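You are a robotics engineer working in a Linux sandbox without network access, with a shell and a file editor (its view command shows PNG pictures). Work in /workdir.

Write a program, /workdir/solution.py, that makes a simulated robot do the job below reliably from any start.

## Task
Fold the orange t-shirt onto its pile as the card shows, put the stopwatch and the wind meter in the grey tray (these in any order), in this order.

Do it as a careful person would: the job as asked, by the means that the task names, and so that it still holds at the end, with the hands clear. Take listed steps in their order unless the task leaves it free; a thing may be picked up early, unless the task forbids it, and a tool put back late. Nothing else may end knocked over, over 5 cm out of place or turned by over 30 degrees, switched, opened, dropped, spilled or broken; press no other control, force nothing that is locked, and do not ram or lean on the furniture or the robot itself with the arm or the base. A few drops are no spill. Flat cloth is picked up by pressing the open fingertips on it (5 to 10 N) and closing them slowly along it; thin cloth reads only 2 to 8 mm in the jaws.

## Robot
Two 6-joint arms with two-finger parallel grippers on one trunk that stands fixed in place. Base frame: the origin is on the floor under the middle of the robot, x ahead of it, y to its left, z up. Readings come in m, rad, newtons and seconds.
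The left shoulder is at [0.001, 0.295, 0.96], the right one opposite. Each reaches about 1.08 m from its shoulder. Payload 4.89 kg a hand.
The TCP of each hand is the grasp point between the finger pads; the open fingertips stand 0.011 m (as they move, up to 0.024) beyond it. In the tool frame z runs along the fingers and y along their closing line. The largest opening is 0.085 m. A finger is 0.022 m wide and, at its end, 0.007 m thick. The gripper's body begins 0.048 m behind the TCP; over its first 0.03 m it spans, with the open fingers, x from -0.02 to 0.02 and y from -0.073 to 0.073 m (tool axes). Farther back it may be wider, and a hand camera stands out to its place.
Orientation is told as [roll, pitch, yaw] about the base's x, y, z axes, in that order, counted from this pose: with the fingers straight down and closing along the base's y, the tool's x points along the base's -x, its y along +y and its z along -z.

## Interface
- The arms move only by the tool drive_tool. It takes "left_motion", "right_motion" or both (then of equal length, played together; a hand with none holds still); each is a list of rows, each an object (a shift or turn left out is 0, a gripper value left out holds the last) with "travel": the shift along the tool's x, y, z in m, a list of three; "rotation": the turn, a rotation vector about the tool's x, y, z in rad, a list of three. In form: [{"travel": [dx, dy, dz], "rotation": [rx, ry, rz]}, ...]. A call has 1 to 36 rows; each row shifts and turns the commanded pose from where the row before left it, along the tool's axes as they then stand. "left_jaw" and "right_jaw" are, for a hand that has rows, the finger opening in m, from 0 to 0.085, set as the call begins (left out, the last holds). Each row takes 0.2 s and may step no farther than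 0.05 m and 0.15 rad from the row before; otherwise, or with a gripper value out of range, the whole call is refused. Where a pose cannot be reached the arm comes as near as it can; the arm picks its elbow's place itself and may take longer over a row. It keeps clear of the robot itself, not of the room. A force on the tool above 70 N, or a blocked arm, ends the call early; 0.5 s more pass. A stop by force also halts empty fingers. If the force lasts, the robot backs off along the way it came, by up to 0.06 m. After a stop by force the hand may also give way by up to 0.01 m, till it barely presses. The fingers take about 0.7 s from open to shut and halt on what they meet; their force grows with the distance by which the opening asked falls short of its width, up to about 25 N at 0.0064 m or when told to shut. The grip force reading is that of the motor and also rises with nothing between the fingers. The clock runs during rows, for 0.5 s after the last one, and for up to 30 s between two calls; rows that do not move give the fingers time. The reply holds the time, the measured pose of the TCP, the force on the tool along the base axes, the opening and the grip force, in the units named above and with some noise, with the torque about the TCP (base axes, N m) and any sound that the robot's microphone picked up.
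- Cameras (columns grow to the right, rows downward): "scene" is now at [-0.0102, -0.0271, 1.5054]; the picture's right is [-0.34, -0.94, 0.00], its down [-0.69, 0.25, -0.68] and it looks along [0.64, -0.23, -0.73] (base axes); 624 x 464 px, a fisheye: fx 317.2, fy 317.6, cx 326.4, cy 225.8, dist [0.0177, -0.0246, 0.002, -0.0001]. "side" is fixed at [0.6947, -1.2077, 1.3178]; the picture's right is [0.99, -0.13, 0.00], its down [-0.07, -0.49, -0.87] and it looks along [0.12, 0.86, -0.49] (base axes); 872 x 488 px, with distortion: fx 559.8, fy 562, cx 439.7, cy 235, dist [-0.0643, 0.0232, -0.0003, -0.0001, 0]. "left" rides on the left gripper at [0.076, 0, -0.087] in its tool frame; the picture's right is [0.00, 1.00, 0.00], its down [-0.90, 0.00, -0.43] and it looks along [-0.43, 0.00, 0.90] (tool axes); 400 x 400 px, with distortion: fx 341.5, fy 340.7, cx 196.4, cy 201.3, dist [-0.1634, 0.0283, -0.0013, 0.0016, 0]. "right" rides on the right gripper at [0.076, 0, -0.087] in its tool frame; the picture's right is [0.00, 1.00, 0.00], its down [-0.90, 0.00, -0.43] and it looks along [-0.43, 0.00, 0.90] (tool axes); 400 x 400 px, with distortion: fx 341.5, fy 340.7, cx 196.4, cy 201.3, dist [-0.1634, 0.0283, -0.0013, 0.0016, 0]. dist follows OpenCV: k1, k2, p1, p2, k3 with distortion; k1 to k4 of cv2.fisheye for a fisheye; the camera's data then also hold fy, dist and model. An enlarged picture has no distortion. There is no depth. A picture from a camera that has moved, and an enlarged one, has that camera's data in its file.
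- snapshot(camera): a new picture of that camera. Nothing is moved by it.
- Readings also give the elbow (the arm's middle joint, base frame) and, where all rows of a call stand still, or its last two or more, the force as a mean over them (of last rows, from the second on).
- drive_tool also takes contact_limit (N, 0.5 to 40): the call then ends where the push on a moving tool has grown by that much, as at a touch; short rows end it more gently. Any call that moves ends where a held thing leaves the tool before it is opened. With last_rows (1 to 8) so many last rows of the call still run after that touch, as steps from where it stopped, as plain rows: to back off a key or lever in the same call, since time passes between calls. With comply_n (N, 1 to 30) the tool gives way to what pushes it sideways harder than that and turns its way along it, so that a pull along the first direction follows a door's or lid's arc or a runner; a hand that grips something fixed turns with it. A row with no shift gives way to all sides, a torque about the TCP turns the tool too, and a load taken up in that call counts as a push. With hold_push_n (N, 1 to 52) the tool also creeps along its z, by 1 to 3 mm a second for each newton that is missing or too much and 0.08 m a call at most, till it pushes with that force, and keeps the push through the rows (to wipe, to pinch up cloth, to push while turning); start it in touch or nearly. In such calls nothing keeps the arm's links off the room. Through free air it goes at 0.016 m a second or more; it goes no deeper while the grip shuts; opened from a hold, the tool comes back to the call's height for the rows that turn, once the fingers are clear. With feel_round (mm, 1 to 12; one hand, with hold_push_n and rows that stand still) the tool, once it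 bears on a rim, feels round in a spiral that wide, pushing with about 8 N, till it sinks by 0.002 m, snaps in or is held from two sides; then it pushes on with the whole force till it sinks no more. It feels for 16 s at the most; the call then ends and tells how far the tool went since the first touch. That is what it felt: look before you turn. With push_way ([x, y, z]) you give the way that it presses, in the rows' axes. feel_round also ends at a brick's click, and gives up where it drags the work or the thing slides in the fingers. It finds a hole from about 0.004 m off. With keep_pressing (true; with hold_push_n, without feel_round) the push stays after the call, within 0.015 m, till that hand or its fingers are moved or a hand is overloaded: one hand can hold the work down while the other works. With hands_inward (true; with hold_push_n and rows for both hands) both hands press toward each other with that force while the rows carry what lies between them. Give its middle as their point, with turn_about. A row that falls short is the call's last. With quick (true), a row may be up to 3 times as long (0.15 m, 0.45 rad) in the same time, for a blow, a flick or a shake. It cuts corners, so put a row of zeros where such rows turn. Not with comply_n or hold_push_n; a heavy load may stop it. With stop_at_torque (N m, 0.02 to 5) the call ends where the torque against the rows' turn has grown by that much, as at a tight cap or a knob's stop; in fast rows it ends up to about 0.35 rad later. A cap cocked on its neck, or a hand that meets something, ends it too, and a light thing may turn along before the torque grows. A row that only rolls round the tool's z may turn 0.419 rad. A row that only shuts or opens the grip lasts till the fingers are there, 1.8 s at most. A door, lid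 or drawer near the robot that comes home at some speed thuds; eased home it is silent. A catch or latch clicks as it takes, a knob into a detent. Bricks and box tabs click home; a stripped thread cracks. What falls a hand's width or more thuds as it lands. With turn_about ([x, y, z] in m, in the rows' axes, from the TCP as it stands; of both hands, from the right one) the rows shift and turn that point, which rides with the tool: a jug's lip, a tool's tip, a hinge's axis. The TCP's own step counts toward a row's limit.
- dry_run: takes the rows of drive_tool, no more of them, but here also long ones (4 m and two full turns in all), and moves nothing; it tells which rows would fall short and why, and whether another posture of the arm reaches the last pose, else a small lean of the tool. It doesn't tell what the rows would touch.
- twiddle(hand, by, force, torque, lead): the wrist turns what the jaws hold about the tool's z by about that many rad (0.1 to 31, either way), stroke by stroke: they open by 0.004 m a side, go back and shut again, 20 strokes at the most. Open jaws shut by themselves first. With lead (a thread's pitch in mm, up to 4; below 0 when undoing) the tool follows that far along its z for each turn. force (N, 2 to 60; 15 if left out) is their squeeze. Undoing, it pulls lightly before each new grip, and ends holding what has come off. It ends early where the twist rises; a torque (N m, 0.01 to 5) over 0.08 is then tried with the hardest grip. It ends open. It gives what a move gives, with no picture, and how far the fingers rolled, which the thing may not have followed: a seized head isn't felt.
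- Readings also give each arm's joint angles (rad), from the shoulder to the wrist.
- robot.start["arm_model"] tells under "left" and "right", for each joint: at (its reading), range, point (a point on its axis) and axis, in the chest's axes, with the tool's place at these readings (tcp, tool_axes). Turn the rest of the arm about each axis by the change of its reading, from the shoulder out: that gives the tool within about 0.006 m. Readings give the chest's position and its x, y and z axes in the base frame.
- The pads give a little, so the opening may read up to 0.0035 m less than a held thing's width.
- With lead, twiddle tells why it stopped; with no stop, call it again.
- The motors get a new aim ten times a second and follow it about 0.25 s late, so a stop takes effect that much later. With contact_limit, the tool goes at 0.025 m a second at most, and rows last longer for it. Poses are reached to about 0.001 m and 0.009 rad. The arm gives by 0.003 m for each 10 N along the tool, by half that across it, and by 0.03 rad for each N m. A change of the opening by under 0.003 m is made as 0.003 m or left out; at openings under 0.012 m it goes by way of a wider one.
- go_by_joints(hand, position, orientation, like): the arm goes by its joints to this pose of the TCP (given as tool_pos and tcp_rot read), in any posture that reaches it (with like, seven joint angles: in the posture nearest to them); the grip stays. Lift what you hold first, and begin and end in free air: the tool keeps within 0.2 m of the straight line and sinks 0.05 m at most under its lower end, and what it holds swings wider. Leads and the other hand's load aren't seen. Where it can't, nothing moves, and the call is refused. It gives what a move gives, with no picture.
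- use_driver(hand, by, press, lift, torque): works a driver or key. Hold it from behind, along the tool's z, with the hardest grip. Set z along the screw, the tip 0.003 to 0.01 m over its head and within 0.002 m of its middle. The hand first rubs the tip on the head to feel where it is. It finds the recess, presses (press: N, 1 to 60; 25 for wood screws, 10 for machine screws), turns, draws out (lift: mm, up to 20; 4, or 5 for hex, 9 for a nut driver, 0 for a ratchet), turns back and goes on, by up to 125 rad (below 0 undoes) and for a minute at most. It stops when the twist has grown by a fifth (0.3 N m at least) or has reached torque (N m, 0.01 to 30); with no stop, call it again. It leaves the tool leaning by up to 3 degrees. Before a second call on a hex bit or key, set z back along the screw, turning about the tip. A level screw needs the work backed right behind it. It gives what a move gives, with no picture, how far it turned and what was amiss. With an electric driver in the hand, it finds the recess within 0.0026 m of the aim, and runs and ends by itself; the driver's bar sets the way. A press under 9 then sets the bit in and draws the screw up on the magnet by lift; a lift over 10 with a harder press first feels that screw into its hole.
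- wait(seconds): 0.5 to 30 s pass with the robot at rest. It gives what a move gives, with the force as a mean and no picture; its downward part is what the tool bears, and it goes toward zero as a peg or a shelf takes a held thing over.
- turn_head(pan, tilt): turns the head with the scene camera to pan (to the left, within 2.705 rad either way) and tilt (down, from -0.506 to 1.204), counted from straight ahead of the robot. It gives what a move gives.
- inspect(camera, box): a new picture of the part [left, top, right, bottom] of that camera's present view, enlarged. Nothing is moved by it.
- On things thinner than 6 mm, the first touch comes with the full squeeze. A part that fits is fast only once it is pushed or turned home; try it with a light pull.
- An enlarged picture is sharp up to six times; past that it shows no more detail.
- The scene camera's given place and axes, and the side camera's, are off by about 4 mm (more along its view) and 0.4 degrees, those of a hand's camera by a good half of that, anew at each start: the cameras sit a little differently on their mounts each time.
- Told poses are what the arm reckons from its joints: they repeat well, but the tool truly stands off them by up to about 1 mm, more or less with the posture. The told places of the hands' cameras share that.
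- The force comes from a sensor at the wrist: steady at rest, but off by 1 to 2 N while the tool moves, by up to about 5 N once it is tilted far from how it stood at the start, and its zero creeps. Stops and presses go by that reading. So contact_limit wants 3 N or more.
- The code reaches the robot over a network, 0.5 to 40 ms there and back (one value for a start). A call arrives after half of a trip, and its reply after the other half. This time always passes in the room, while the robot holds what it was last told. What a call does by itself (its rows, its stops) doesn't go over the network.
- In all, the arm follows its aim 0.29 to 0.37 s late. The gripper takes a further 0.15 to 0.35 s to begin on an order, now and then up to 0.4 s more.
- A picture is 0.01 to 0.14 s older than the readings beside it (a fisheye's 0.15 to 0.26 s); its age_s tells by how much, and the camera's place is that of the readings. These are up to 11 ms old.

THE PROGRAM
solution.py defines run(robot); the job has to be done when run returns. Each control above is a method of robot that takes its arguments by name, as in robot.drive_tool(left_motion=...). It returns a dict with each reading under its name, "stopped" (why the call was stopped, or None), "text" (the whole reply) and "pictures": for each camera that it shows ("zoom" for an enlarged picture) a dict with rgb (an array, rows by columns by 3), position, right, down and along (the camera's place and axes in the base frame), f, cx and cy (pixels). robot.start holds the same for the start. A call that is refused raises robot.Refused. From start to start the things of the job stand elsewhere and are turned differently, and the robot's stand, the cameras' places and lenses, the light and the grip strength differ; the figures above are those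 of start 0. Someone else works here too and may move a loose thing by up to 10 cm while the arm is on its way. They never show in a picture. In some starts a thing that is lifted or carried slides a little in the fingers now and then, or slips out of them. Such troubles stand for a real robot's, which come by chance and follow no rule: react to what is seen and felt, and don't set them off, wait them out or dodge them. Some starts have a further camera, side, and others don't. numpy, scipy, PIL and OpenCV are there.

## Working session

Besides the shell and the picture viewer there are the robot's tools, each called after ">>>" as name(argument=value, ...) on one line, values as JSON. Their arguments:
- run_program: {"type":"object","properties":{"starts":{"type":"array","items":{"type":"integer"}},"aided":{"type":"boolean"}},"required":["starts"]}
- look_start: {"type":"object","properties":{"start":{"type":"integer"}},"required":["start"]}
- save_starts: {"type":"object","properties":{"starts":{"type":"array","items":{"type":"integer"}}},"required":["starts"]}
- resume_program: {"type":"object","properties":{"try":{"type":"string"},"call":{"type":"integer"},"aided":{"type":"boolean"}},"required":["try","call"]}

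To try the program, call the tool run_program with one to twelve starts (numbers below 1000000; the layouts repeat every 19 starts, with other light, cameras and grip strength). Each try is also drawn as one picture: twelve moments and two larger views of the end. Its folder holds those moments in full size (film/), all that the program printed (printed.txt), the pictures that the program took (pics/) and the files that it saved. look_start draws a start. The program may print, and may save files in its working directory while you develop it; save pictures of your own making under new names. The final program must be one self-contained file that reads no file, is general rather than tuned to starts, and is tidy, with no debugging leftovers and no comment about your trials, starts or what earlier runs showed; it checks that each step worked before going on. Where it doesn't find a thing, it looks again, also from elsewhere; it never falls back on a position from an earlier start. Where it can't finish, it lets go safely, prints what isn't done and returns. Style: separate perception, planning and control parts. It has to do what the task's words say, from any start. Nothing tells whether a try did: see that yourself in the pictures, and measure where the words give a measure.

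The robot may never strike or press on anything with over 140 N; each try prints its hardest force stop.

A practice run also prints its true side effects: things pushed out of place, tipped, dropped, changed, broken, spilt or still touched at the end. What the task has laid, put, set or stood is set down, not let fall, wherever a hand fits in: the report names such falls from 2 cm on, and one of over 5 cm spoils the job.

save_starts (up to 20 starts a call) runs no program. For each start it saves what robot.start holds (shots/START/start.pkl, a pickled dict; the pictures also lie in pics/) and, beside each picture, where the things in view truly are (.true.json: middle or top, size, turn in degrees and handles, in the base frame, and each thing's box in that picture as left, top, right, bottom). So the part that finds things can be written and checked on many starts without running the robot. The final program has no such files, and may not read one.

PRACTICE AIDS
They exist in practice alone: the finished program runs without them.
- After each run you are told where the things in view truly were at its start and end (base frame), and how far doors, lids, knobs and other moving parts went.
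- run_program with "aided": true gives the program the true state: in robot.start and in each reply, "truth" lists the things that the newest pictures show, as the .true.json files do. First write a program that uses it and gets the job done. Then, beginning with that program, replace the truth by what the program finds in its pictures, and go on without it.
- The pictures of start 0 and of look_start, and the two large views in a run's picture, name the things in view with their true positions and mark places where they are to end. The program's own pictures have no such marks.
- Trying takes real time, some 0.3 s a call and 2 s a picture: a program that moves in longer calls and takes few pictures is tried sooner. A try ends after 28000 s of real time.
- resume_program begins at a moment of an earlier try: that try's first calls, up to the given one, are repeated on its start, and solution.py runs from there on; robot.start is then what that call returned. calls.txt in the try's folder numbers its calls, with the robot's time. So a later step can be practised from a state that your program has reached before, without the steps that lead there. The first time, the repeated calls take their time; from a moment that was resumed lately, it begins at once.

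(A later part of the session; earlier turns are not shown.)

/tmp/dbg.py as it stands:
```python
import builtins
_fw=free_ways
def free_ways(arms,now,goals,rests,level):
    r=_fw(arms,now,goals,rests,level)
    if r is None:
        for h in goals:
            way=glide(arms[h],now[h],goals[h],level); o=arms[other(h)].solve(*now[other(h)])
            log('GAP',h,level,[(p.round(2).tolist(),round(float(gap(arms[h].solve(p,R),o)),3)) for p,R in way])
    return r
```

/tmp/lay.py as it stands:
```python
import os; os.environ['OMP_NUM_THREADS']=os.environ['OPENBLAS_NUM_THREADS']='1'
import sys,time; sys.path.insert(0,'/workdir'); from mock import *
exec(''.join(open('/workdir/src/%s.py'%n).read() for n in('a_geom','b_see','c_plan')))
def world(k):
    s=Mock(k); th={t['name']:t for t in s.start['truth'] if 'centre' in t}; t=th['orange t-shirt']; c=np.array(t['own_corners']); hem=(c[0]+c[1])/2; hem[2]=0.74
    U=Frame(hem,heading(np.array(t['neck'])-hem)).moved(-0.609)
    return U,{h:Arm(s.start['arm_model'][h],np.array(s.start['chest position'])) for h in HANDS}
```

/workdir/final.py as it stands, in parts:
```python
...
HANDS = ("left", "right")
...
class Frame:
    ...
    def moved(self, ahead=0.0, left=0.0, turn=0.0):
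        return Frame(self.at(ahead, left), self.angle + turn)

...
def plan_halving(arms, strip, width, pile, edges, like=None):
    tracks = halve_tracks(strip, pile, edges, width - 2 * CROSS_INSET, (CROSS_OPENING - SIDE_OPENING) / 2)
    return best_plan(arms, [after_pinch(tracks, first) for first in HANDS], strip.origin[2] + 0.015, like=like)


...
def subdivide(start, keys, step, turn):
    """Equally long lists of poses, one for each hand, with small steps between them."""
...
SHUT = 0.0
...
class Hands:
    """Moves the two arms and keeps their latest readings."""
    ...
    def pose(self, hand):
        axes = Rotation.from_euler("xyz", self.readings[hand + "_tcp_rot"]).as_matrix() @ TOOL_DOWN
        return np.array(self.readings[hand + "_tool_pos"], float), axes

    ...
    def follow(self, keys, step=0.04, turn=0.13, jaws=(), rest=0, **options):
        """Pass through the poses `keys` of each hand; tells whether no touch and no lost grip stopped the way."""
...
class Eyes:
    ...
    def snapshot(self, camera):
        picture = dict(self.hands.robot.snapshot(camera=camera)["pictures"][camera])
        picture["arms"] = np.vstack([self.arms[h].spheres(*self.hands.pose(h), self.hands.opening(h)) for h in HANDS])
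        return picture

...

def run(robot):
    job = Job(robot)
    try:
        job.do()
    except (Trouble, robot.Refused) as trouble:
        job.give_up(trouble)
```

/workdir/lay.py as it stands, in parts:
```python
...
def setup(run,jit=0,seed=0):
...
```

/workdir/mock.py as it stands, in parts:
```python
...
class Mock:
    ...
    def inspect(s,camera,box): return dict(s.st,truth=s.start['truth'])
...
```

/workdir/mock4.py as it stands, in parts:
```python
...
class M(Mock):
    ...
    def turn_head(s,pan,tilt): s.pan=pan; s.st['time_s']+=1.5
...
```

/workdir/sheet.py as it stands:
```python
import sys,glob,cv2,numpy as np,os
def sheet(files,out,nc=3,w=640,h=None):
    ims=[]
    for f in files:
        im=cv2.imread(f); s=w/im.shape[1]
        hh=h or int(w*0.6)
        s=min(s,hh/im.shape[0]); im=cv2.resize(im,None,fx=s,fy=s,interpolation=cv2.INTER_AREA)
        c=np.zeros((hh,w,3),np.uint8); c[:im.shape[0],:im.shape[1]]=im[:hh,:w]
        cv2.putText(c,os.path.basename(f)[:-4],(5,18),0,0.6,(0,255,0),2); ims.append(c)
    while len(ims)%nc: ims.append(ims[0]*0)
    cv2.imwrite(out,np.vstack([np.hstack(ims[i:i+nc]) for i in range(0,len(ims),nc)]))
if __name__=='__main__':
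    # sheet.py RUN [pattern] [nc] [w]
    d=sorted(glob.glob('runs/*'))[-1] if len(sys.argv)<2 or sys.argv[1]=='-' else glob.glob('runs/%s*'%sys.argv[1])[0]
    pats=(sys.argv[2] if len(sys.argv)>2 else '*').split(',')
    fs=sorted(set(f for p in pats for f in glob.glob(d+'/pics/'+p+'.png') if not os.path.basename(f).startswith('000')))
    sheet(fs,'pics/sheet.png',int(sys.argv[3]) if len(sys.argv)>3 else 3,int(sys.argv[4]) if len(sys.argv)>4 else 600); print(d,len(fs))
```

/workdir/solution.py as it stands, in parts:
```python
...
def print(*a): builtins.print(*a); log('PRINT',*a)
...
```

View /tmp/s.png

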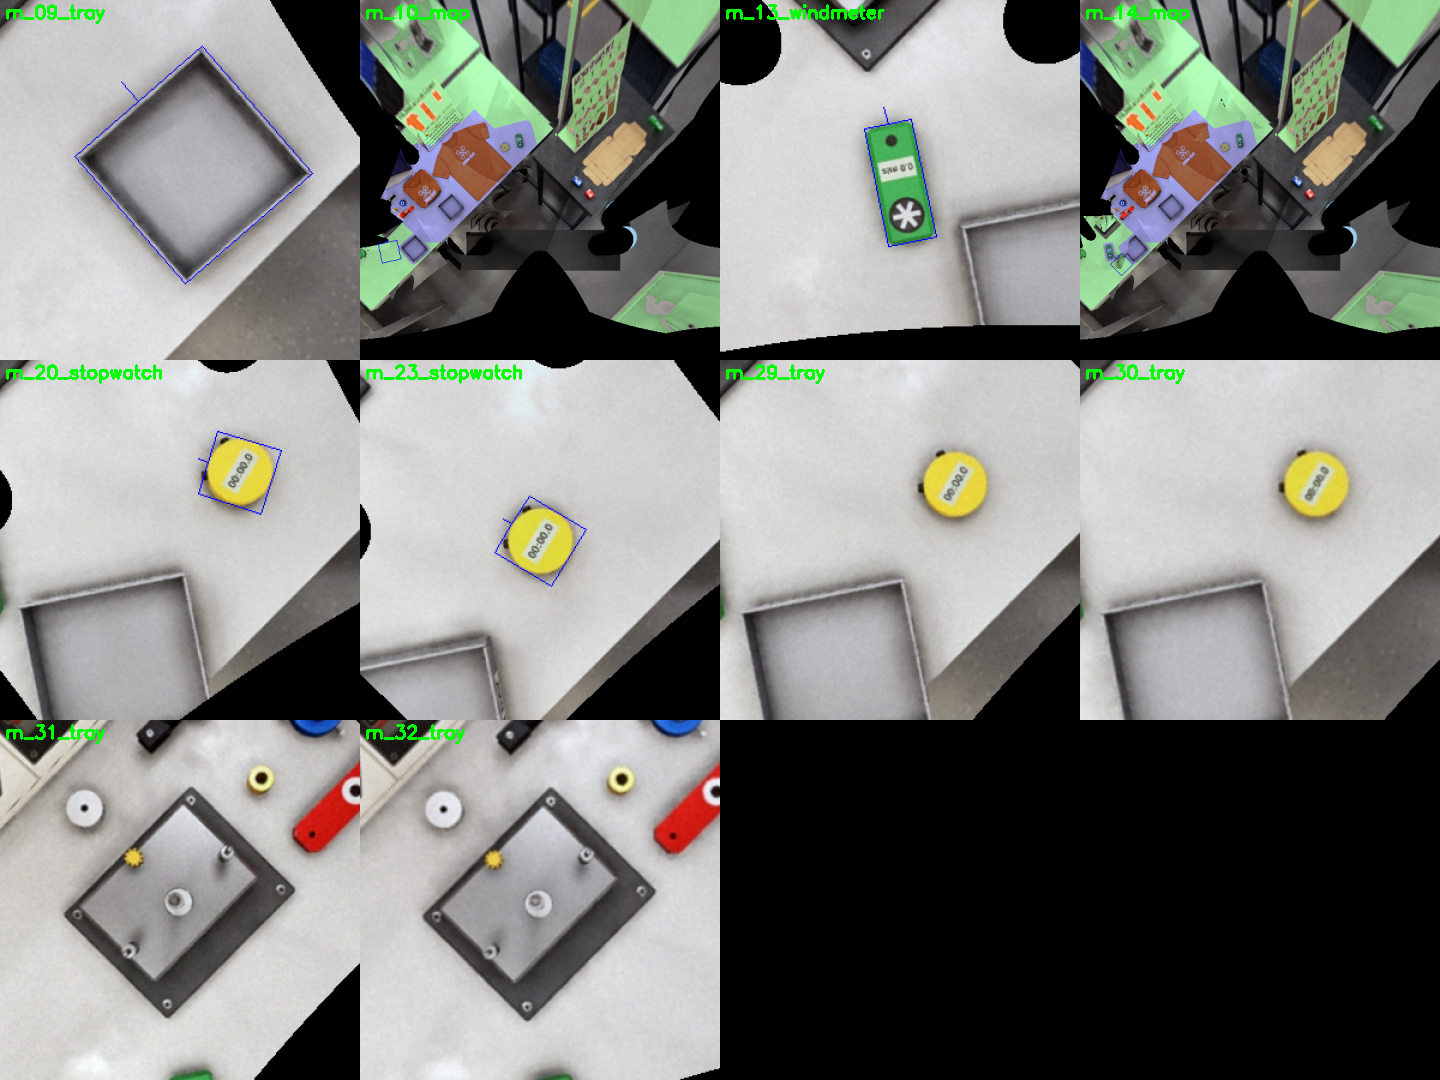

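```bash
cd /workdir && awk '/^LAYOUT/{p=1} p' runs/028_start51/log.txt | awk '/FOLD/{n++} n>=1 && n<=3' | cut -c1-260 | head -60; python3 -c "
from sheet import sheet
import glob
fs=[glob.glob('runs/028_start51/m_%02d_*'%k)[0] for k in (19,22,23,24,25,27)]
sheet(fs,'/tmp/s.png',3,400,400)"
```

```text
FOLD  [0.745, -0.159, 80] L 0.493 W 0.196 out 0.003 m_19
travel<picture_of t=258.9 r=622 |l [0.553, 0.818, 1.077] F[-0.6, 0.3, -0.5] op 0.0850 g 0 |r [0.212, -0.81, 1.159] F[0.0, -0.1, 0.1] op 0.0853 g 0 
FOUND pile [0.972, 0.407, 1] err [-0.  2.] -0 top [0.971, 0.405, 1] low [0.98, 0.41, -1] m_20
plan plan_pressing cost 0.00 slack 0.044 {'left': 1} left cpu 0.0
travel<slide t=265.0 r=630 |l [0.525, 0.849, 0.813] F[0.0, 0.5, -0.5] op 0.0799 g 0 |r [0.213, -0.812, 1.161] F[0.1, 0.3, 0.1] op 0.0853 g 0 
slide<fetch_pile t=266.1 r=632 |l [0.525, 0.848, 0.794] F[-0.4, -1.1, 0.8] op 0.0799 g 0 
set_jaws<slide t=268.4 r=637 |l [0.525, 0.848, 0.787] F[-4.5, -4.3, 20.7] op 0.0821 g 11 
slide<fetch_pile t=273.6 r=651 |l [0.424, 0.567, 0.786] F[1.0, 9.3, 23.7] op 0.0828 g 14 
slide<fetch_pile t=274.7 r=653 |l [0.422, 0.564, 0.836] F[-0.7, 0.1, -0.9] op 0.0853 g 0 
travel<picture_of t=277.9 r=658 |l [0.408, 0.601, 1.077] F[0.3, 0.6, -1.0] op 0.0853 g 0 |r [0.212, -0.812, 1.16] F[0.2, -0.4, 0.1] op 0.0853 g 0 
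FOUND pile [0.698, 0.282, 86] err [-3. -0.] -2 top [0.7, 0.28, 88] low [0.699, 0.29, 85] m_21
travel<picture_of t=281.4 r=663 |l [0.405, 0.605, 1.076] F[-0.3, 0.1, -0.5] op 0.0853 g 0 |r [0.212, -0.812, 1.16] F[0.1, -0.3, 0.0] op 0.0853 g 0 
FOLD  [0.698, 0.282, 86] L 0.226 W 0.202 out 0.004 m_22
plan plan_halving cost 0.84 slack -0.000 {'left': 1, 'right': -1} right cpu 0.6
travel<pinch t=289.9 r=676 |l [0.21, 0.81, 1.159] F[-0.8, 0.3, -0.2] op 0.0853 g 0 |r [0.731, 0.243, 0.777] F[-0.2, 0.3, 0.2] op 0.0601 g 0 
pinch<pinch_both t=290.8 r=681 |r [0.73, 0.244, 0.766] F[0.9, -0.1, 0.2] op 0.0601 g 0 
set_jaws<pinch t=293.2 r=721 |r [0.73, 0.245, 0.769] F[0.1, -0.3, 6.6] op 0.0076 g 24 
pinch_both<fold_onto_pile t=294.1 r=732 |r [0.73, 0.241, 0.773] F[-0.2, -0.1, 0.0] op 0.0072 g 25 
travel<pinch t=302.4 r=804 |l [0.821, 0.308, 0.78] F[-0.6, 0.2, -0.8] op 0.0605 g 0 
pinch<pinch_both t=303.2 r=813 |l [0.821, 0.309, 0.767] F[-0.3, -0.2, 0.0] op 0.0605 g 0 
set_jaws<pinch t=309.1 r=878 |l [0.822, 0.309, 0.769] F[0.0, 0.3, 5.3] op 0.0072 g 17 
lay_cloth<fold_onto_pile t=310.1 r=889 |l [0.822, 0.308, 0.811] F[-1.0, -0.4, -1.7] op 0.0072 g 17 |r [0.732, 0.24, 0.813] F[-0.6, -0.2, -0.7] op 0.0072 g 25 
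lay_cloth<fold_onto_pile t=317.2 r=965 |l [0.379, 0.688, 1.085] F[-2.3, -1.3, -1.1] op 0.0068 g 16 |r [0.29, 0.599, 1.079] F[0.9, -2.6, -2.8] op 0.0068 g 22 
lay_cloth<fold_onto_pile t=321.8 r=1015 |l [0.553, 0.511, 0.81] F[-1.4, 0.3, -1.4] op 0.0068 g 15 |r [0.476, 0.431, 0.809] F[0.3, -4.6, -1.0] op 0.0065 g 21 
set_jaws<lay_cloth t=323.3 r=1030 |l [0.553, 0.511, 0.81] F[-1.0, 0.5, -1.3] op 0.0238 g 0 |r [0.476, 0.431, 0.809] F[0.1, -4.9, -0.7] op 0.0238 g 0 
lay_cloth<fold_onto_pile t=325.1 r=1044 |l [0.589, 0.473, 0.9] F[-0.2, 0.6, -1.0] op 0.0238 g 0 |r [0.511, 0.395, 0.897] F[0.4, -3.9, -0.5] op 0.0238 g 0 
plan plan_pressing cost 0.00 slack 0.044 {'left': 1} left cpu 0.0
travel<pat t=334.0 r=1054 |l [0.412, 0.543, 0.879] F[-1.0, 0.6, -0.4] op 0.0608 g 0 |r [0.41, -0.649, 1.084] F[-0.1, -0.6, 0.0] op 0.0853 g 0 
travel<pat t=337.2 r=1058 |l [0.367, 0.56, 0.86] F[-1.0, 0.2, -0.3] op 0.0608 g 0 |r [0.212, -0.812, 1.156] F[-0.1, -0.1, 0.1] op 0.0853 g 0 
pat<fold_onto_pile t=338.3 r=1060 |l [0.369, 0.561, 0.834] F[-1.6, 0.0, -0.4] op 0.0608 g 0 
feel<pat t=340.4 r=1081 |l [0.369, 0.562, 0.811] F[-1.1, 0.2, 2.5] op 0.0608 g 0 [('stopped', "stopped in row 8 (left hand): the force on the tool changed by as much as was asked; the commanded pose now lies on the row's line")]
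feel<pat t=341.5 r=1097 |l [0.369, 0.562, 0.81] F[-1.5, 0.0, 4.8] op 0.0590 g 2 [('stopped', "stopped in row 3 (left hand): the force on the tool changed by as much as was asked; the commanded pose now lies on the row's line")]
pat<fold_onto_pile t=342.8 r=1135 |l [0.368, 0.56, 0.857] F[-1.4, 0.6, -0.9] op 0.0583 g 0 
pat<fold_onto_pile t=344.2 r=1137 |l [0.432, 0.616, 0.834] F[-1.0, 0.6, -1.0] op 0.0583 g 0 
feel<pat t=346.3 r=1177 |l [0.432, 0.617, 0.811] F[-0.7, 0.1, 2.4] op 0.0587 g 0 [('stopped', "stopped in row 8 (left hand): the force on the tool changed by as much as was asked; the commanded pose now lies on the row's line")]
feel<pat t=347.5 r=1200 |l [0.432, 0.617, 0.81] F[-1.3, -1.1, 3.8] op 0.0587 g 1 [('stopped', "stopped in row 3 (left hand): the force on the tool changed by as much as was asked; the commanded pose now lies on the row's line")]
pat<fold_onto_pile t=348.7 r=1224 |l [0.43, 0.616, 0.857] F[-1.2, 0.4, -1.0] op 0.0583 g 0 
travel<picture_of t=352.0 r=1229 |l [0.404, 0.607, 1.077] F[-0.1, -0.5, -0.3] op 0.0853 g 0 |r [0.212, -0.812, 1.16] F[0.3, 0.1, -0.2] op 0.0853 g 0 
FOLD  [0.707, 0.307, 83] L 0.268 W 0.220 out 0.010 m_23
TRUE  top 0.030 [-55.  -6.] [[41, 28, 8], [46, -73, 5], [30, 4, 9], [-5, 10, 5], [66, -1, 2]]
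PUSH  wall 0.0 off 0.085 to [0.769, 0.443, 46] slack -0.000
travel<push t=355.8 r=1235 |l [0.491, 0.414, 0.851] F[-0.9, 0.1, -0.9] op 0.0853 g 0 |r [0.212, -0.812, 1.161] F[0.1, 0.0, -0.4] op 0.0853 g 0 
feel<push t=360.4 r=1240 |l [0.492, 0.416, 0.756] F[-1.6, 0.4, -0.8] op 0.0853 g 0 
push<push_pile t=371.4 r=1485 |l [0.315, 0.596, 0.756] F[0.0, -0.9, -0.5] op 0.0853 g 0 
push<push_pile t=372.8 r=1495 |l [0.315, 0.57, 0.85] F[-1.4, 0.3, -1.6] op 0.0853 g 0 
travel<picture_of t=376.1 r=1498 |l [0.334, 0.766, 1.078] F[-0.9, 0.0, -0.3] op 0.0853 g 0 |r [0.212, -0.812, 1.16] F[0.5, 0.1, 0.3] op 0.0853 g 0 
FOUND pile [0.751, 0.447, 64] err [ 10. -12.] -2 top [0.753, 0.463, 67] low [0.749, 0.47, 68] m_24
TRUE  top 0.029 [-54.  -5.] [[43, 28, 8], [47, -74, 6], [30, 4, 9], [-3, 10, 5], [67, -1, 2]]
PUSH  wall -1.6 off 0.085 to [0.899, 0.221, 2] slack -0.000
travel<push t=381.9 r=1506 |l [0.188, 0.713, 0.852] F[-0.7, 0.2, -0.1] op 0.0853 g 0 |r [0.212, -0.812, 1.16] F[0.0, 0.3, 0.1] op 0.0853 g 0 
feel<push t=386.5 r=1512 |l [0.188, 0.715, 0.757] F[-1.4, 0.6, -0.7] op 0.0853 g 0 
push<push_pile t=402.4 r=1720 |l [0.546, 0.782, 0.758] F[-0.8, 0.7, -0.9] op 0.0853 g 0 
push<push_pile t=403.9 r=1729 |l [0.529, 0.799, 0.85] F[-1.3, -0.4, -1.0] op 0.0853 g 0 
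travel<picture_of t=407.2 r=1733 |l [0.623, 0.628, 1.078] F[-1.6, 0.0, -0.3] op 0.0853 g 0 |r [0.212, -0.812, 1.16] F[0.8, -0.3, 0.5] op 0.0853 g 0 
FOUND pile [0.88, 0.21, -6] err [ -4. -19.] -3 top [0.896, 0.221, -2] low [0.901, 0.226, -1] m_25
TRUE  top 0.030 [-55. -17.] [[43, 12, 7], [43, -90, 7], [29, -12, 9], [-4, -4, 5], [67, -19, 2]]
PUSH  wall 1.6 off -0.010 to [0.891, 0.4, -1] slack 0.066
travel<push t=414.9 r=1742 |l [0.7, 0.54, 0.85] F[-1.2, 0.2, -0.2] op 0.0853 g 0 |r [0.212, -0.812, 1.16] F[0.4, 0.3, 0.2] op 0.0853 g 0 
feel<push t=419.4 r=1747 |l [0.699, 0.538, 0.757] F[-0.8, 0.5, -0.4] op 0.0853 g 0 
push<push_pile t=428.7 r=1929 |l [0.563, 0.706, 0.754] F[-0.4, 0.2, -1.3] op 0.0853 g 1 
```

View /tmp/s.png

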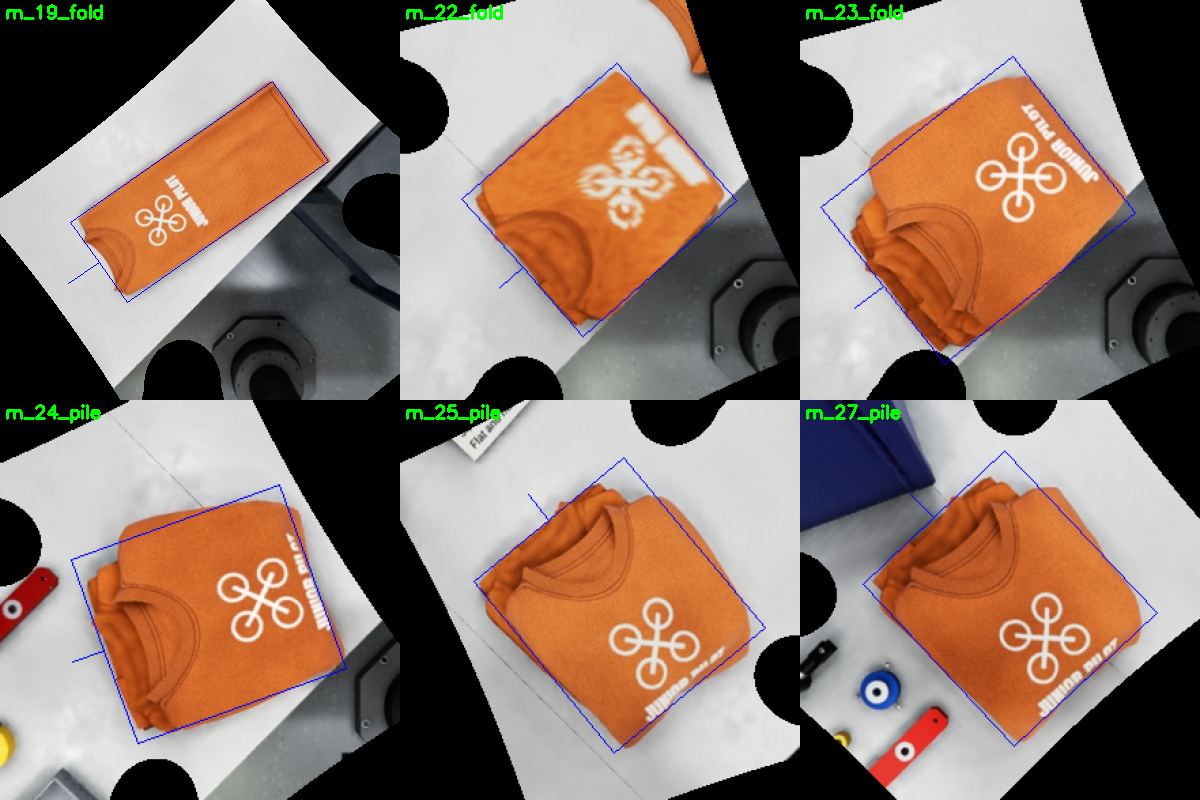

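View /workdir/runs/028_start51/film.png

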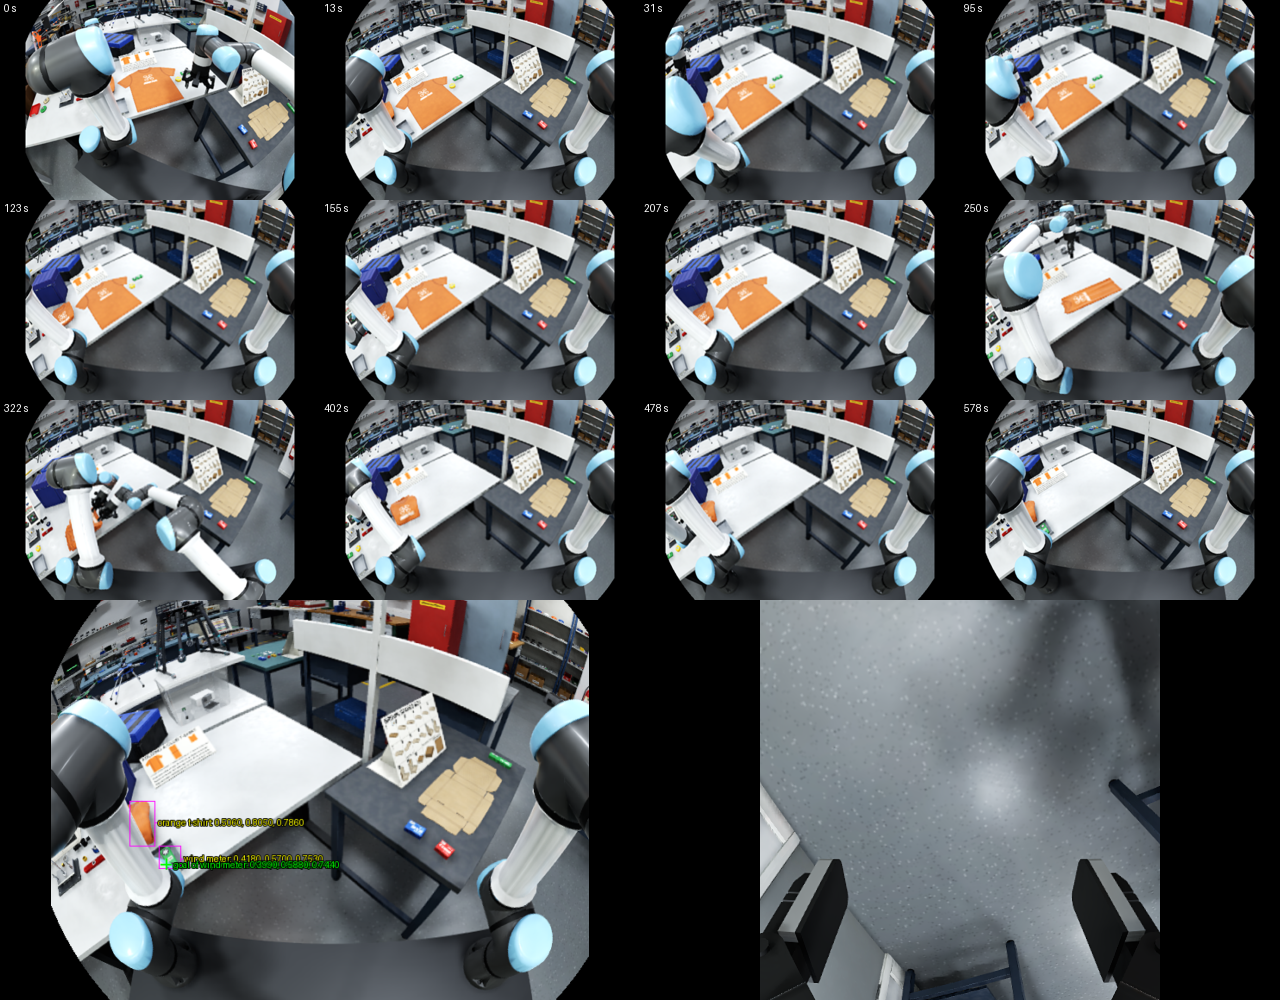

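```bash
cd /workdir && ls runs/028_start51 runs/028_start51/film; cat runs/028_start51/printed.txt; awk '$0 ~ /./' runs/028_start51/calls.txt | sed -n '120,150p'; for s in 49 27 30 32; do grep -h "^lay_cloth<fold_onto" runs/028_start$s/log.txt | cut -c1-200; echo; done
```

```text
runs/028_start51:
calls.txt
film
film.png
log.txt
m_01_t-shirt.png
m_02_stopwatch.png
m_03_windmeter.png
m_04_pile.png
m_05_tray.png
m_06_map.png
m_07_map.png
m_08_tray.png
m_09_tray.png
m_10_map.png
m_11_windmeter.png
m_12_windmeter.png
m_13_windmeter.png
m_14_map.png
m_15_stopwatch.png
m_16_stopwatch.png
m_17_stopwatch.png
m_18_t-shirt.png
m_19_fold.png
m_20_pile.png
m_21_pile.png
m_22_fold.png
m_23_fold.png
m_24_pile.png
m_25_pile.png
m_26_pile.png
m_27_pile.png
m_28_tray.png
m_29_tray.png
m_30_tray.png
m_31_windmeter.png
m_32_windmeter.png
m_33_gone.png
m_34_hand.png
m_35_tray.png
m_36_windmeter.png
m_37_stopwatch.png
m_38_stopwatch.png
m_39_gone.png
m_40_hand.png
m_41_tray.png
m_42_windmeter.png
m_43_stopwatch.png
pics
pics.pkl
printed.txt
solution.py

runs/028_start51/film:
00_0s.png
01_13s.png
02_31s.png
03_95s.png
04_123s.png
05_155s.png
06_207s.png
07_250s.png
08_322s.png
09_402s.png
10_478s.png
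11_578s.png
120 360.4 s drive_tool
121 371.4 s drive_tool
122 372.8 s drive_tool
123 376.1 s drive_tool
124 376.1 s snapshot
125 381.9 s drive_tool
126 386.5 s drive_tool
127 402.4 s drive_tool
128 403.9 s drive_tool
129 407.2 s drive_tool
130 407.2 s snapshot
131 414.9 s drive_tool
132 419.4 s drive_tool
133 428.7 s drive_tool
134 430.3 s drive_tool
135 433.6 s drive_tool
136 433.6 s snapshot
137 439.3 s drive_tool
138 444.0 s drive_tool
139 449.1 s drive_tool
140 450.6 s drive_tool
141 453.9 s drive_tool
142 453.9 s snapshot
143 458.6 s drive_tool
144 458.6 s snapshot
145 465.5 s drive_tool
146 467.2 s drive_tool
147 469.1 s drive_tool
148 470.7 s drive_tool
149 476.2 s drive_tool
150 477.2 s drive_tool
lay_cloth<fold_onto_pile t=302.6 r=718 |l [0.87, 0.318, 0.811] F[-0.7, -0.9, -0.7] op 0.0068 g 34 |r [0.762, 0.277, 0.808] F[0.8, -0.2, -0.6] op 0.0071 g 18 
lay_cloth<fold_onto_pile t=309.6 r=789 |l [0.373, 0.684, 1.089] F[0.3, -1.2, -0.8] op 0.0065 g 32 |r [0.3, 0.596, 1.079] F[-1.9, -0.6, -1.6] op 0.0071 g 17 
lay_cloth<fold_onto_pile t=314.3 r=842 |l [0.561, 0.51, 0.81] F[1.5, -1.2, -1.1] op 0.0059 g 30 |r [0.483, 0.425, 0.807] F[-1.6, 0.6, -0.7] op 0.0068 g 17 
lay_cloth<fold_onto_pile t=317.7 r=867 |l [0.598, 0.472, 0.899] F[2.3, -1.5, -1.5] op 0.0239 g 0 |r [0.519, 0.386, 0.897] F[-1.7, 0.4, -1.3] op 0.0239 g 0 

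lay_cloth<fold_onto_pile t=292.5 r=759 |l [0.837, 0.321, 0.811] F[0.2, -0.2, -0.5] op 0.0076 g 20 |r [0.739, 0.264, 0.809] F[-0.5, 1.0, -0.7] op 0.0071 g 6 
lay_cloth<fold_onto_pile t=299.5 r=825 |l [0.36, 0.699, 1.082] F[0.5, -2.0, -0.4] op 0.0071 g 20 |r [0.273, 0.611, 1.075] F[-1.0, 3.4, -0.3] op 0.0071 g 5 
lay_cloth<fold_onto_pile t=303.9 r=872 |l [0.535, 0.525, 0.81] F[1.0, -1.1, 0.9] op 0.0071 g 18 |r [0.455, 0.444, 0.809] F[-1.9, 3.4, 0.3] op 0.0067 g 5 
lay_cloth<fold_onto_pile t=307.3 r=895 |l [0.571, 0.487, 0.898] F[1.3, -0.9, -0.1] op 0.0239 g 0 |r [0.493, 0.409, 0.898] F[-1.4, 2.2, 0.7] op 0.0239 g 0 

lay_cloth<fold_onto_pile t=285.9 r=689 |l [0.865, 0.308, 0.812] F[-0.4, -0.4, -1.0] op 0.0073 g 14 |r [0.756, 0.266, 0.808] F[1.2, -0.3, 0.1] op 0.0068 g 33 
lay_cloth<fold_onto_pile t=293.0 r=767 |l [0.39, 0.674, 1.084] F[-0.7, -0.4, -0.7] op 0.0073 g 14 |r [0.305, 0.589, 1.078] F[0.0, 1.6, 0.7] op 0.0065 g 32 
lay_cloth<fold_onto_pile t=298.3 r=827 |l [0.568, 0.499, 0.809] F[-1.3, 0.2, -1.0] op 0.0073 g 14 |r [0.491, 0.419, 0.806] F[-0.5, 2.3, 3.0] op 0.0065 g 31 
lay_cloth<fold_onto_pile t=302.4 r=857 |l [0.605, 0.462, 0.898] F[-0.7, 0.1, -1.3] op 0.0239 g 0 |r [0.529, 0.382, 0.897] F[-0.2, 0.9, 1.2] op 0.0244 g 0 

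lay_cloth<fold_onto_pile t=277.4 r=613 |l [0.873, 0.296, 0.81] F[-2.1, -0.9, -0.7] op 0.0072 g 22 |r [0.773, 0.239, 0.809] F[1.4, 1.8, -0.9] op 0.0072 g 30 
lay_cloth<fold_onto_pile t=284.4 r=690 |l [0.4, 0.668, 1.083] F[-3.9, -2.8, -1.4] op 0.0072 g 22 |r [0.314, 0.582, 1.081] F[2.1, 4.2, 0.3] op 0.0068 g 28 
lay_cloth<fold_onto_pile t=288.9 r=749 |l [0.574, 0.486, 0.809] F[-3.5, 0.1, -3.3] op 0.0068 g 21 |r [0.499, 0.41, 0.809] F[0.3, 0.5, 1.0] op 0.0068 g 28 
lay_cloth<fold_onto_pile t=291.9 r=772 |l [0.61, 0.448, 0.9] F[-2.0, 0.8, -2.4] op 0.0239 g 0 |r [0.535, 0.372, 0.898] F[-0.6, -0.2, 0.6] op 0.0236 g 0 
```

```bash
cd /workdir && sed -n '92,112p' runs/028_start51/calls.txt; ls exp; cat lay.py | head -40
```

```text
92 277.9 s snapshot
93 281.4 s drive_tool
94 281.4 s snapshot
95 289.9 s drive_tool
96 290.8 s drive_tool
97 293.2 s drive_tool
98 294.1 s drive_tool
99 302.4 s drive_tool
100 303.2 s drive_tool
101 309.1 s drive_tool
102 310.1 s drive_tool
103 317.2 s drive_tool
104 321.8 s drive_tool
105 323.3 s drive_tool
106 325.1 s drive_tool
107 334.0 s drive_tool
108 337.2 s drive_tool
109 338.3 s drive_tool
110 340.4 s drive_tool
111 341.5 s drive_tool
112 342.8 s drive_tool
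e1.py
e10.py
e11.py
e11a.py
e12.py
e13.py
e14.py
e15.py
e16.py
e17.py
e2.py
e3.py
e4.py
e5.py
e6.py
e7.py
e8.py
e9.py
import os,sys,pickle,time,re,ast
exec(''.join(open('src/%s.py'%n).read() for n in('a_geom','b_see','c_plan','d_ctrl','e_job')))
def setup(run,jit=0,seed=0):
    n=int(run.split('start')[1])%19; st=pickle.load(open('shots/%d/start.pkl'%n,'rb'))
    class R: start=st
    J=Job(R); pics=pickle.load(open(run+'/pics.pkl','rb')); L=open(run+'/log.txt').read().split('TABLE')[0]
    k=sum(l.startswith('travel<picture_of') for l in L.splitlines())
    J.eyes.map=TopView([0.55,0,0.755],1.35,0.005,pics[:3+k]); J.hands.table=0.74
    hp=pics[3]; S=None
    g=glimpse(SHIRT,TopView([0.55,0,0.755],1.35,0.005,pics[:3]))
    for p in pics[3:6]:
        S=S or find_shirt(TopView([*g[:2],0.753],0.4,0.002,[p]))
    U=S.moved(-0.854); rng=np.random.default_rng(seed)
    for l in L.splitlines():
        m=re.match(r'FOUND ([a-z -]+) (\[.*?\])',l)
        if m:
            u,v,a=ast.literal_eval(m[2]); f=U.moved(u+jit*rng.normal(),v+jit*rng.normal(),np.radians(a)+jit*3*rng.normal()); f.origin[2]=0.74; J.at[m[1]]=f
    return J,U
def fu(U,F): return [*U.local(F.origin).round(3).tolist(),round(np.degrees(wrap(F.angle-U.angle)))]
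if __name__=='__main__':
    J,U=setup(sys.argv[1]); seen=set(); n=0
    for i,L in enumerate(layouts(J.arms,J.at[SHIRT],J.at[PILE],J.clearance(J.at))):
        k=(L.edges,fu(U,L.pile)[2])
        if k not in seen: seen.add(k); print(i,fu(U,L.strip),L.side,L.hem_hand,fu(U,L.pile),L.edges)
    print(i)
```

```bash
cd /workdir && export OMP_NUM_THREADS=1 OPENBLAS_NUM_THREADS=1 && cat > /tmp/mkdbg.py <<'E'
import os; os.chdir('/workdir'); __name__='x'
exec(open('lay.py').read())
J,U=setup('runs/028_start51')
def fr(u,v,a):
    f=U.moved(u,v,np.radians(a)); f.origin[2]=0.74; return f
strip=fr(0.745,-0.159,80); pile=fr(0.698,0.282,86)
creep=0.035*0.295; twist=0.035*np.radians(-90)
plan=plan_halving(J.arms,strip,0.196,pile.moved(-0.0005-creep,0,-twist),('left','right'))
print(plan.cost,plan.flips,plan.first)
P=plan.poses(2)
for h in P:
    for p in P[h]: print(h,p[0].round(3))
open('/tmp/dbg.py','w').write('''
PO=%r
def run(robot):
    H=Hands.__new__(Hands); H.robot=robot; H.readings=robot.start; H.jaws=dict.fromkeys(HANDS,SHUT)
    P={h:[(np.array(p),np.array(a)) for p,a in PO[h]] for h in PO}
    def show(tag):
        r=robot.snapshot(camera='scene'); o=[]
        for t in r.get('truth') or []:
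            if t['name']=='folded orange t-shirt': o.append((t['centre'],t['yaw']))
            if t['name']=='orange t-shirt': o.append(t['own_corners']+[t['neck']])
        print(tag,H.pose('left')[0],o)
    robot.turn_head(pan=0.75,tilt=0.85)
    show('start')
    H.follow({h:P[h][:1] for h in P},0.025)
    poses=subdivide({h:H.pose(h) for h in P},{h:P[h][1:6] for h in P},0.035,0.13)
    n=len(poses['left'])
    for k in range(0,n,4):
        H.follow({h:poses[h][k:k+4] for h in P},0.04); show(k)
''' % {h:[(p.tolist(),a.tolist()) for p,a in P[h]] for h in P})
E
python3 /tmp/mkdbg.py && cat final.py /tmp/dbg.py > solution.py
```

```text
0.9572555191021013 {'left': 1, 'right': -1} left
left [0.825 0.313 0.814]
left [0.836 0.295 0.964]
left [0.836 0.293 1.088]
left [0.675 0.434 1.088]
left [0.515 0.572 1.087]
left [0.38  0.69  1.083]
left [0.38  0.69  1.043]
left [0.414 0.655 1.009]
left [0.466 0.601 0.939]
left [0.511 0.557 0.871]
left [0.541 0.527 0.829]
left [0.556 0.513 0.809]
left [0.589 0.48  0.817]
left [0.592 0.476 0.899]
right [0.732 0.246 0.814]
right [0.743 0.228 0.964]
right [0.742 0.225 1.086]
right [0.584 0.359 1.085]
right [0.427 0.492 1.083]
right [0.294 0.604 1.077]
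right [0.296 0.605 1.037]
right [0.335 0.572 1.004]
right [0.39  0.521 0.934]
right [0.436 0.478 0.867]
right [0.465 0.45  0.825]
right [0.479 0.435 0.805]
right [0.512 0.402 0.814]
right [0.517 0.398 0.896]
```

>>> resume_program(try="028_start51", call=101, aided=true)

```text
start 51: the program ran to its end; ended at 324 s after 19 calls; force stops 0; side effects: club pile was pushed out of place; club tee is still touched; picture: runs/029_start51/film.png
truly, at the start (base frame, m): orange t-shirt middle [0.742, 0.487, 0.742], its own corners (two of the hem, then the upper outer ends) [[0.429, 0.433, 0.742], [0.687, 0.175, 0.743], [1.026, 0.383, 0.743], [0.637, 0.771, 0.743]], the middle of its top edge [0.9, 0.646, 0.742], 100% lying open; stopwatch middle [0.875, 0.29, 0.749], turned -65.0 degrees; grey tray top [0.398, 0.585, 0.744], turned -43.0 degrees; wind meter middle [0.992, 0.259, 0.749], turned 40.0 degrees; open day tray middle [0.398, 0.585, 0.752], turned -43.0 degrees; folded orange t-shirt middle [0.525, 0.846, 0.771], turned -44.0 degrees; folded orange t-shirt middle [0.528, 0.856, 0.75], turned -46.0 degrees
truly, at the end (base frame, m): orange t-shirt middle [0.332, 0.674, 0.972], its own corners (two of the hem, then the upper outer ends) [[0.346, 0.631, 0.858], [0.369, 0.721, 0.855], [0.314, 0.665, 0.895], [0.339, 0.65, 0.909]], the middle of its top edge [0.318, 0.682, 0.853], 9% lying open; stopwatch middle [0.177, 0.991, 0.749], turned -74.0 degrees; grey tray top [0.05, 0.901, 0.744], turned -43.0 degrees; wind meter middle [0.082, 1.085, 0.749], turned 40.0 degrees; folded orange t-shirt middle [0.423, 0.566, 0.771], turned 43.0 degrees; folded orange t-shirt middle [0.415, 0.572, 0.75], turned 40.0 degrees; bearing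 block middle [0.346, 0.962, 0.746], turned -45.0 degrees
truly, parts that move: blue tool box lid turns from 0 (shut) to 100 (open) degrees: -0 at the start, -0 to -0 on the way, -0 at the end; blue tool box latch turns from 0 (shut) to 80 (open) degrees: -0 at the start, -0 to -0 on the way, -0 at the end
start [0.8219 0.3094 0.7695] [[[0.864, 0.086, 0.742], [0.913, 0.133, 0.742], [0.655, 0.347, 0.747], [0.77, 0.386, 0.741], [0.651, 0.454, 0.742]]]
0 [0.8344 0.2982 0.933 ] [[[0.816, 0.176, 0.742], [0.867, 0.218, 0.741], [0.733, 0.264, 0.768], [0.797, 0.238, 0.755], [0.736, 0.357, 0.742]]]
4 [0.8365 0.2935 1.057 ] [[[0.791, 0.239, 0.828], [0.862, 0.304, 0.828], [0.768, 0.268, 0.867], [0.799, 0.252, 0.88], [0.791, 0.287, 0.816]]]
8 [0.7666 0.3535 1.089 ] [[[0.739, 0.277, 0.864], [0.793, 0.358, 0.859], [0.707, 0.317, 0.898], [0.74, 0.3, 0.913], [0.735, 0.328, 0.85]]]
12 [0.6748 0.4329 1.0884] [[[0.64, 0.376, 0.86], [0.694, 0.448, 0.858], [0.608, 0.41, 0.898], [0.641, 0.391, 0.911], [0.622, 0.436, 0.85]], ([0.423, 0.566, 0.771], 43.0), ([0.415, 0.572, 0.75], 40.0)]
16 [0.5839 0.5131 1.0863] [[[0.545, 0.458, 0.859], [0.592, 0.536, 0.856], [0.513, 0.492, 0.897], [0.545, 0.473, 0.91], [0.522, 0.519, 0.851]], ([0.423, 0.566, 0.771], 43.0), ([0.415, 0.572, 0.75], 40.0)]
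20 [0.4933 0.5915 1.0873] [[[0.465, 0.522, 0.862], [0.502, 0.61, 0.857], [0.432, 0.56, 0.898], [0.46, 0.544, 0.912], [0.444, 0.578, 0.852]], ([0.423, 0.566, 0.771], 43.0), ([0.415, 0.572, 0.75], 40.0)]
24 [0.4025 0.6713 1.0833] [[[0.372, 0.609, 0.858], [0.4, 0.697, 0.854], [0.341, 0.642, 0.894], [0.365, 0.629, 0.909], [0.348, 0.658, 0.851]], ([0.423, 0.566, 0.771], 43.0), ([0.415, 0.572, 0.75], 40.0)]
28 [0.3804 0.6904 1.0829] [[[0.345, 0.632, 0.858], [0.368, 0.722, 0.855], [0.314, 0.665, 0.895], [0.338, 0.651, 0.909], [0.317, 0.683, 0.853]], ([0.423, 0.566, 0.771], 43.0), ([0.415, 0.572, 0.75], 40.0)]
```

```bash
cd /workdir && cat > /tmp/dbg.py <<'E'
def run(robot):
    def show(cam):
        r=robot.snapshot(camera=cam); o=[]
        for t in r.get('truth') or []:
            if t['name']=='folded orange t-shirt': o.append((t['centre'],t['yaw']))
            if t['name']=='orange t-shirt': o.append(t['own_corners']+[t['neck']])
        print(cam,o)
    robot.turn_head(pan=0.75,tilt=0.85)
    for c in ('scene','left','right'): show(c)
E
cp /tmp/dbg.py solution.py
```

```text
(no output)
```

>>> resume_program(try="028_start51", call=104, aided=true)

```text
start 51: the program ran to its end; ended at 323 s after 4 calls; force stops 0; side effects: club pile was pushed out of place; club tee is still touched; picture: runs/030_start51/film.png
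truly, at the start (base frame, m): orange t-shirt middle [0.742, 0.487, 0.742], its own corners (two of the hem, then the upper outer ends) [[0.429, 0.433, 0.742], [0.687, 0.175, 0.743], [1.026, 0.383, 0.743], [0.637, 0.771, 0.743]], the middle of its top edge [0.9, 0.646, 0.742], 100% lying open; stopwatch middle [0.875, 0.29, 0.749], turned -65.0 degrees; grey tray top [0.398, 0.585, 0.744], turned -43.0 degrees; wind meter middle [0.992, 0.259, 0.749], turned 40.0 degrees; open day tray middle [0.398, 0.585, 0.752], turned -43.0 degrees; folded orange t-shirt middle [0.525, 0.846, 0.771], turned -44.0 degrees; folded orange t-shirt middle [0.528, 0.856, 0.75], turned -46.0 degrees
truly, at the end (base frame, m): orange t-shirt middle [0.44, 0.558, 0.794], its own corners (two of the hem, then the upper outer ends) [[0.349, 0.607, 0.789], [0.419, 0.678, 0.788], [0.374, 0.613, 0.792], [0.392, 0.585, 0.787]], the middle of its top edge [0.352, 0.645, 0.783], 29% lying open; stopwatch middle [0.177, 0.991, 0.749], turned -74.0 degrees; grey tray top [0.05, 0.901, 0.744], turned -43.0 degrees; wind meter middle [0.082, 1.085, 0.749], turned 40.0 degrees; folded orange t-shirt middle [0.396, 0.596, 0.771], turned 43.0 degrees; folded orange t-shirt middle [0.377, 0.618, 0.75], turned 40.0 degrees
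scene [[[0.349, 0.607, 0.789], [0.419, 0.678, 0.788], [0.374, 0.613, 0.792], [0.392, 0.585, 0.787], [0.352, 0.645, 0.783]], ([0.396, 0.596, 0.771], 43.0), ([0.377, 0.618, 0.75], 40.0)]
left [[[0.349, 0.607, 0.789], [0.419, 0.678, 0.788], [0.374, 0.613, 0.792], [0.392, 0.585, 0.787], [0.352, 0.645, 0.783]], ([0.396, 0.596, 0.771], 43.0), ([0.377, 0.618, 0.75], 40.0)]
right [[[0.349, 0.607, 0.789], [0.419, 0.678, 0.788], [0.374, 0.613, 0.792], [0.392, 0.585, 0.787], [0.352, 0.645, 0.783]], ([0.396, 0.596, 0.771], 43.0), ([0.377, 0.618, 0.75], 40.0)]
```

```bash
cd /workdir && export OMP_NUM_THREADS=1 && python3 - <<'E'
s=open('/tmp/mkdbg.py').read()
a=s.index("    show('start')"); b=s.index("''' %")
s=s[:a]+"""    show('start')
    poses=subdivide({h:H.pose(h) for h in P},{h:P[h][6:12] for h in P},0.025,0.13)
    n=len(poses['left'])
    for k in range(0,n,3):
        H.follow({h:poses[h][k:k+3] for h in P},0.04); show(k)
"""+s[b:]
s=s.replace("        print(tag,","        robot.inspect(camera='scene',box=[200,130,440,310])\n        print(tag,")
open('/tmp/mkdbg2.py','w').write(s)
E
python3 /tmp/mkdbg2.py >/dev/null && cat final.py /tmp/dbg.py > solution.py
```

```text
(no output)
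```

>>> resume_program(try="028_start51", call=103, aided=true)

```text
start 51: the program ran to its end; ended at 328 s after 24 calls; force stops 0; side effects: club pile was pushed out of place; club tee is still touched; picture: runs/031_start51/film.png
truly, at the start (base frame, m): orange t-shirt middle [0.742, 0.487, 0.742], its own corners (two of the hem, then the upper outer ends) [[0.429, 0.433, 0.742], [0.687, 0.175, 0.743], [1.026, 0.383, 0.743], [0.637, 0.771, 0.743]], the middle of its top edge [0.9, 0.646, 0.742], 100% lying open; stopwatch middle [0.875, 0.29, 0.749], turned -65.0 degrees; grey tray top [0.398, 0.585, 0.744], turned -43.0 degrees; wind meter middle [0.992, 0.259, 0.749], turned 40.0 degrees; open day tray middle [0.398, 0.585, 0.752], turned -43.0 degrees; folded orange t-shirt middle [0.525, 0.846, 0.771], turned -44.0 degrees; folded orange t-shirt middle [0.528, 0.856, 0.75], turned -46.0 degrees
truly, at the end (base frame, m): orange t-shirt middle [0.441, 0.56, 0.795], its own corners (two of the hem, then the upper outer ends) [[0.346, 0.614, 0.787], [0.422, 0.684, 0.788], [0.377, 0.614, 0.793], [0.394, 0.588, 0.788]], the middle of its top edge [0.354, 0.647, 0.783], 29% lying open; stopwatch middle [0.177, 0.991, 0.749], turned -74.0 degrees; grey tray top [0.05, 0.901, 0.744], turned -43.0 degrees; wind meter middle [0.082, 1.085, 0.749], turned 40.0 degrees; folded orange t-shirt middle [0.423, 0.566, 0.771], turned 43.0 degrees; folded orange t-shirt middle [0.415, 0.572, 0.75], turned 40.0 degrees
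start [0.3793 0.6879 1.0852] [[[0.344, 0.63, 0.859], [0.366, 0.712, 0.856], [0.31, 0.657, 0.898], [0.336, 0.648, 0.911], [0.319, 0.676, 0.855]], ([0.423, 0.566, 0.771], 43.0), ([0.415, 0.572, 0.75], 40.0)]
0 [0.3918 0.6782 1.0318] [[[0.348, 0.627, 0.803], [0.387, 0.709, 0.804], [0.327, 0.658, 0.843], [0.347, 0.646, 0.856], [0.333, 0.674, 0.802]], ([0.423, 0.566, 0.771], 43.0), ([0.415, 0.572, 0.75], 40.0)]
3 [0.4238 0.644  0.9947] [[[0.352, 0.615, 0.783], [0.41, 0.687, 0.783], [0.353, 0.633, 0.805], [0.372, 0.612, 0.818], [0.345, 0.663, 0.774]], ([0.423, 0.566, 0.771], 43.0), ([0.415, 0.572, 0.75], 40.0)]
6 [0.4554 0.6117 0.9542] [[[0.351, 0.615, 0.783], [0.411, 0.685, 0.783], [0.363, 0.639, 0.782], [0.388, 0.593, 0.79], [0.341, 0.669, 0.756]], ([0.423, 0.566, 0.771], 43.0), ([0.415, 0.572, 0.75], 40.0)]
9 [0.4894 0.5785 0.9051] [[[0.351, 0.615, 0.784], [0.411, 0.684, 0.783], [0.363, 0.638, 0.784], [0.388, 0.594, 0.79], [0.34, 0.67, 0.756]], ([0.423, 0.566, 0.771], 43.0), ([0.415, 0.572, 0.75], 40.0)]
12 [0.521  0.5474 0.8575] [[[0.352, 0.612, 0.785], [0.411, 0.684, 0.784], [0.364, 0.636, 0.786], [0.389, 0.594, 0.79], [0.338, 0.668, 0.762]], ([0.423, 0.566, 0.771], 43.0), ([0.415, 0.572, 0.75], 40.0)]
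15 [0.5481 0.52   0.8183] [[[0.349, 0.612, 0.787], [0.416, 0.684, 0.787], [0.37, 0.621, 0.795], [0.39, 0.593, 0.789], [0.347, 0.654, 0.783]], ([0.423, 0.566, 0.771], 43.0), ([0.415, 0.572, 0.75], 40.0)]
18 [0.5556 0.5132 0.8088] [[[0.346, 0.614, 0.787], [0.422, 0.684, 0.788], [0.377, 0.614, 0.793], [0.394, 0.588, 0.788], [0.354, 0.647, 0.783]], ([0.423, 0.566, 0.771], 43.0), ([0.415, 0.572, 0.75], 40.0)]
```

```bash
cd /workdir && export OMP_NUM_THREADS=1 && python3 - <<'E'
s=open('/tmp/mkdbg.py').read()
a=s.index("    robot.turn_head"); b=s.index("''' %")
s=s[:a]+"""    poses=subdivide({h:H.pose(h) for h in P},{h:P[h][6:12] for h in P},0.025,0.13)
    n=len(poses['left'])
    H.follow({h:poses[h][:11] for h in P},0.04); robot.turn_head(pan=0.75,tilt=0.85); show(11)
    H.follow({h:poses[h][11:] for h in P},0.04); show(n)
"""+s[b:]
s=s.replace("        print(tag,","        robot.inspect(camera='scene',box=[200,130,440,310])\n        print(tag,")
open('/tmp/mkdbg2.py','w').write(s)
E
python3 /tmp/mkdbg2.py >/dev/null && cat final.py /tmp/dbg.py > solution.py; python3 -c "
from sheet import sheet
import glob
fs=sorted(glob.glob('runs/031_start51/pics/*zoom*.png')); print(fs)
sheet(fs,'/tmp/s.png',4,400,300)"
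```

```text
['runs/031_start51/pics/134_zoom.png', 'runs/031_start51/pics/137_zoom.png', 'runs/031_start51/pics/140_zoom.png', 'runs/031_start51/pics/143_zoom.png', 'runs/031_start51/pics/146_zoom.png', 'runs/031_start51/pics/149_zoom.png', 'runs/031_start51/pics/152_zoom.png', 'runs/031_start51/pics/155_zoom.png']
```

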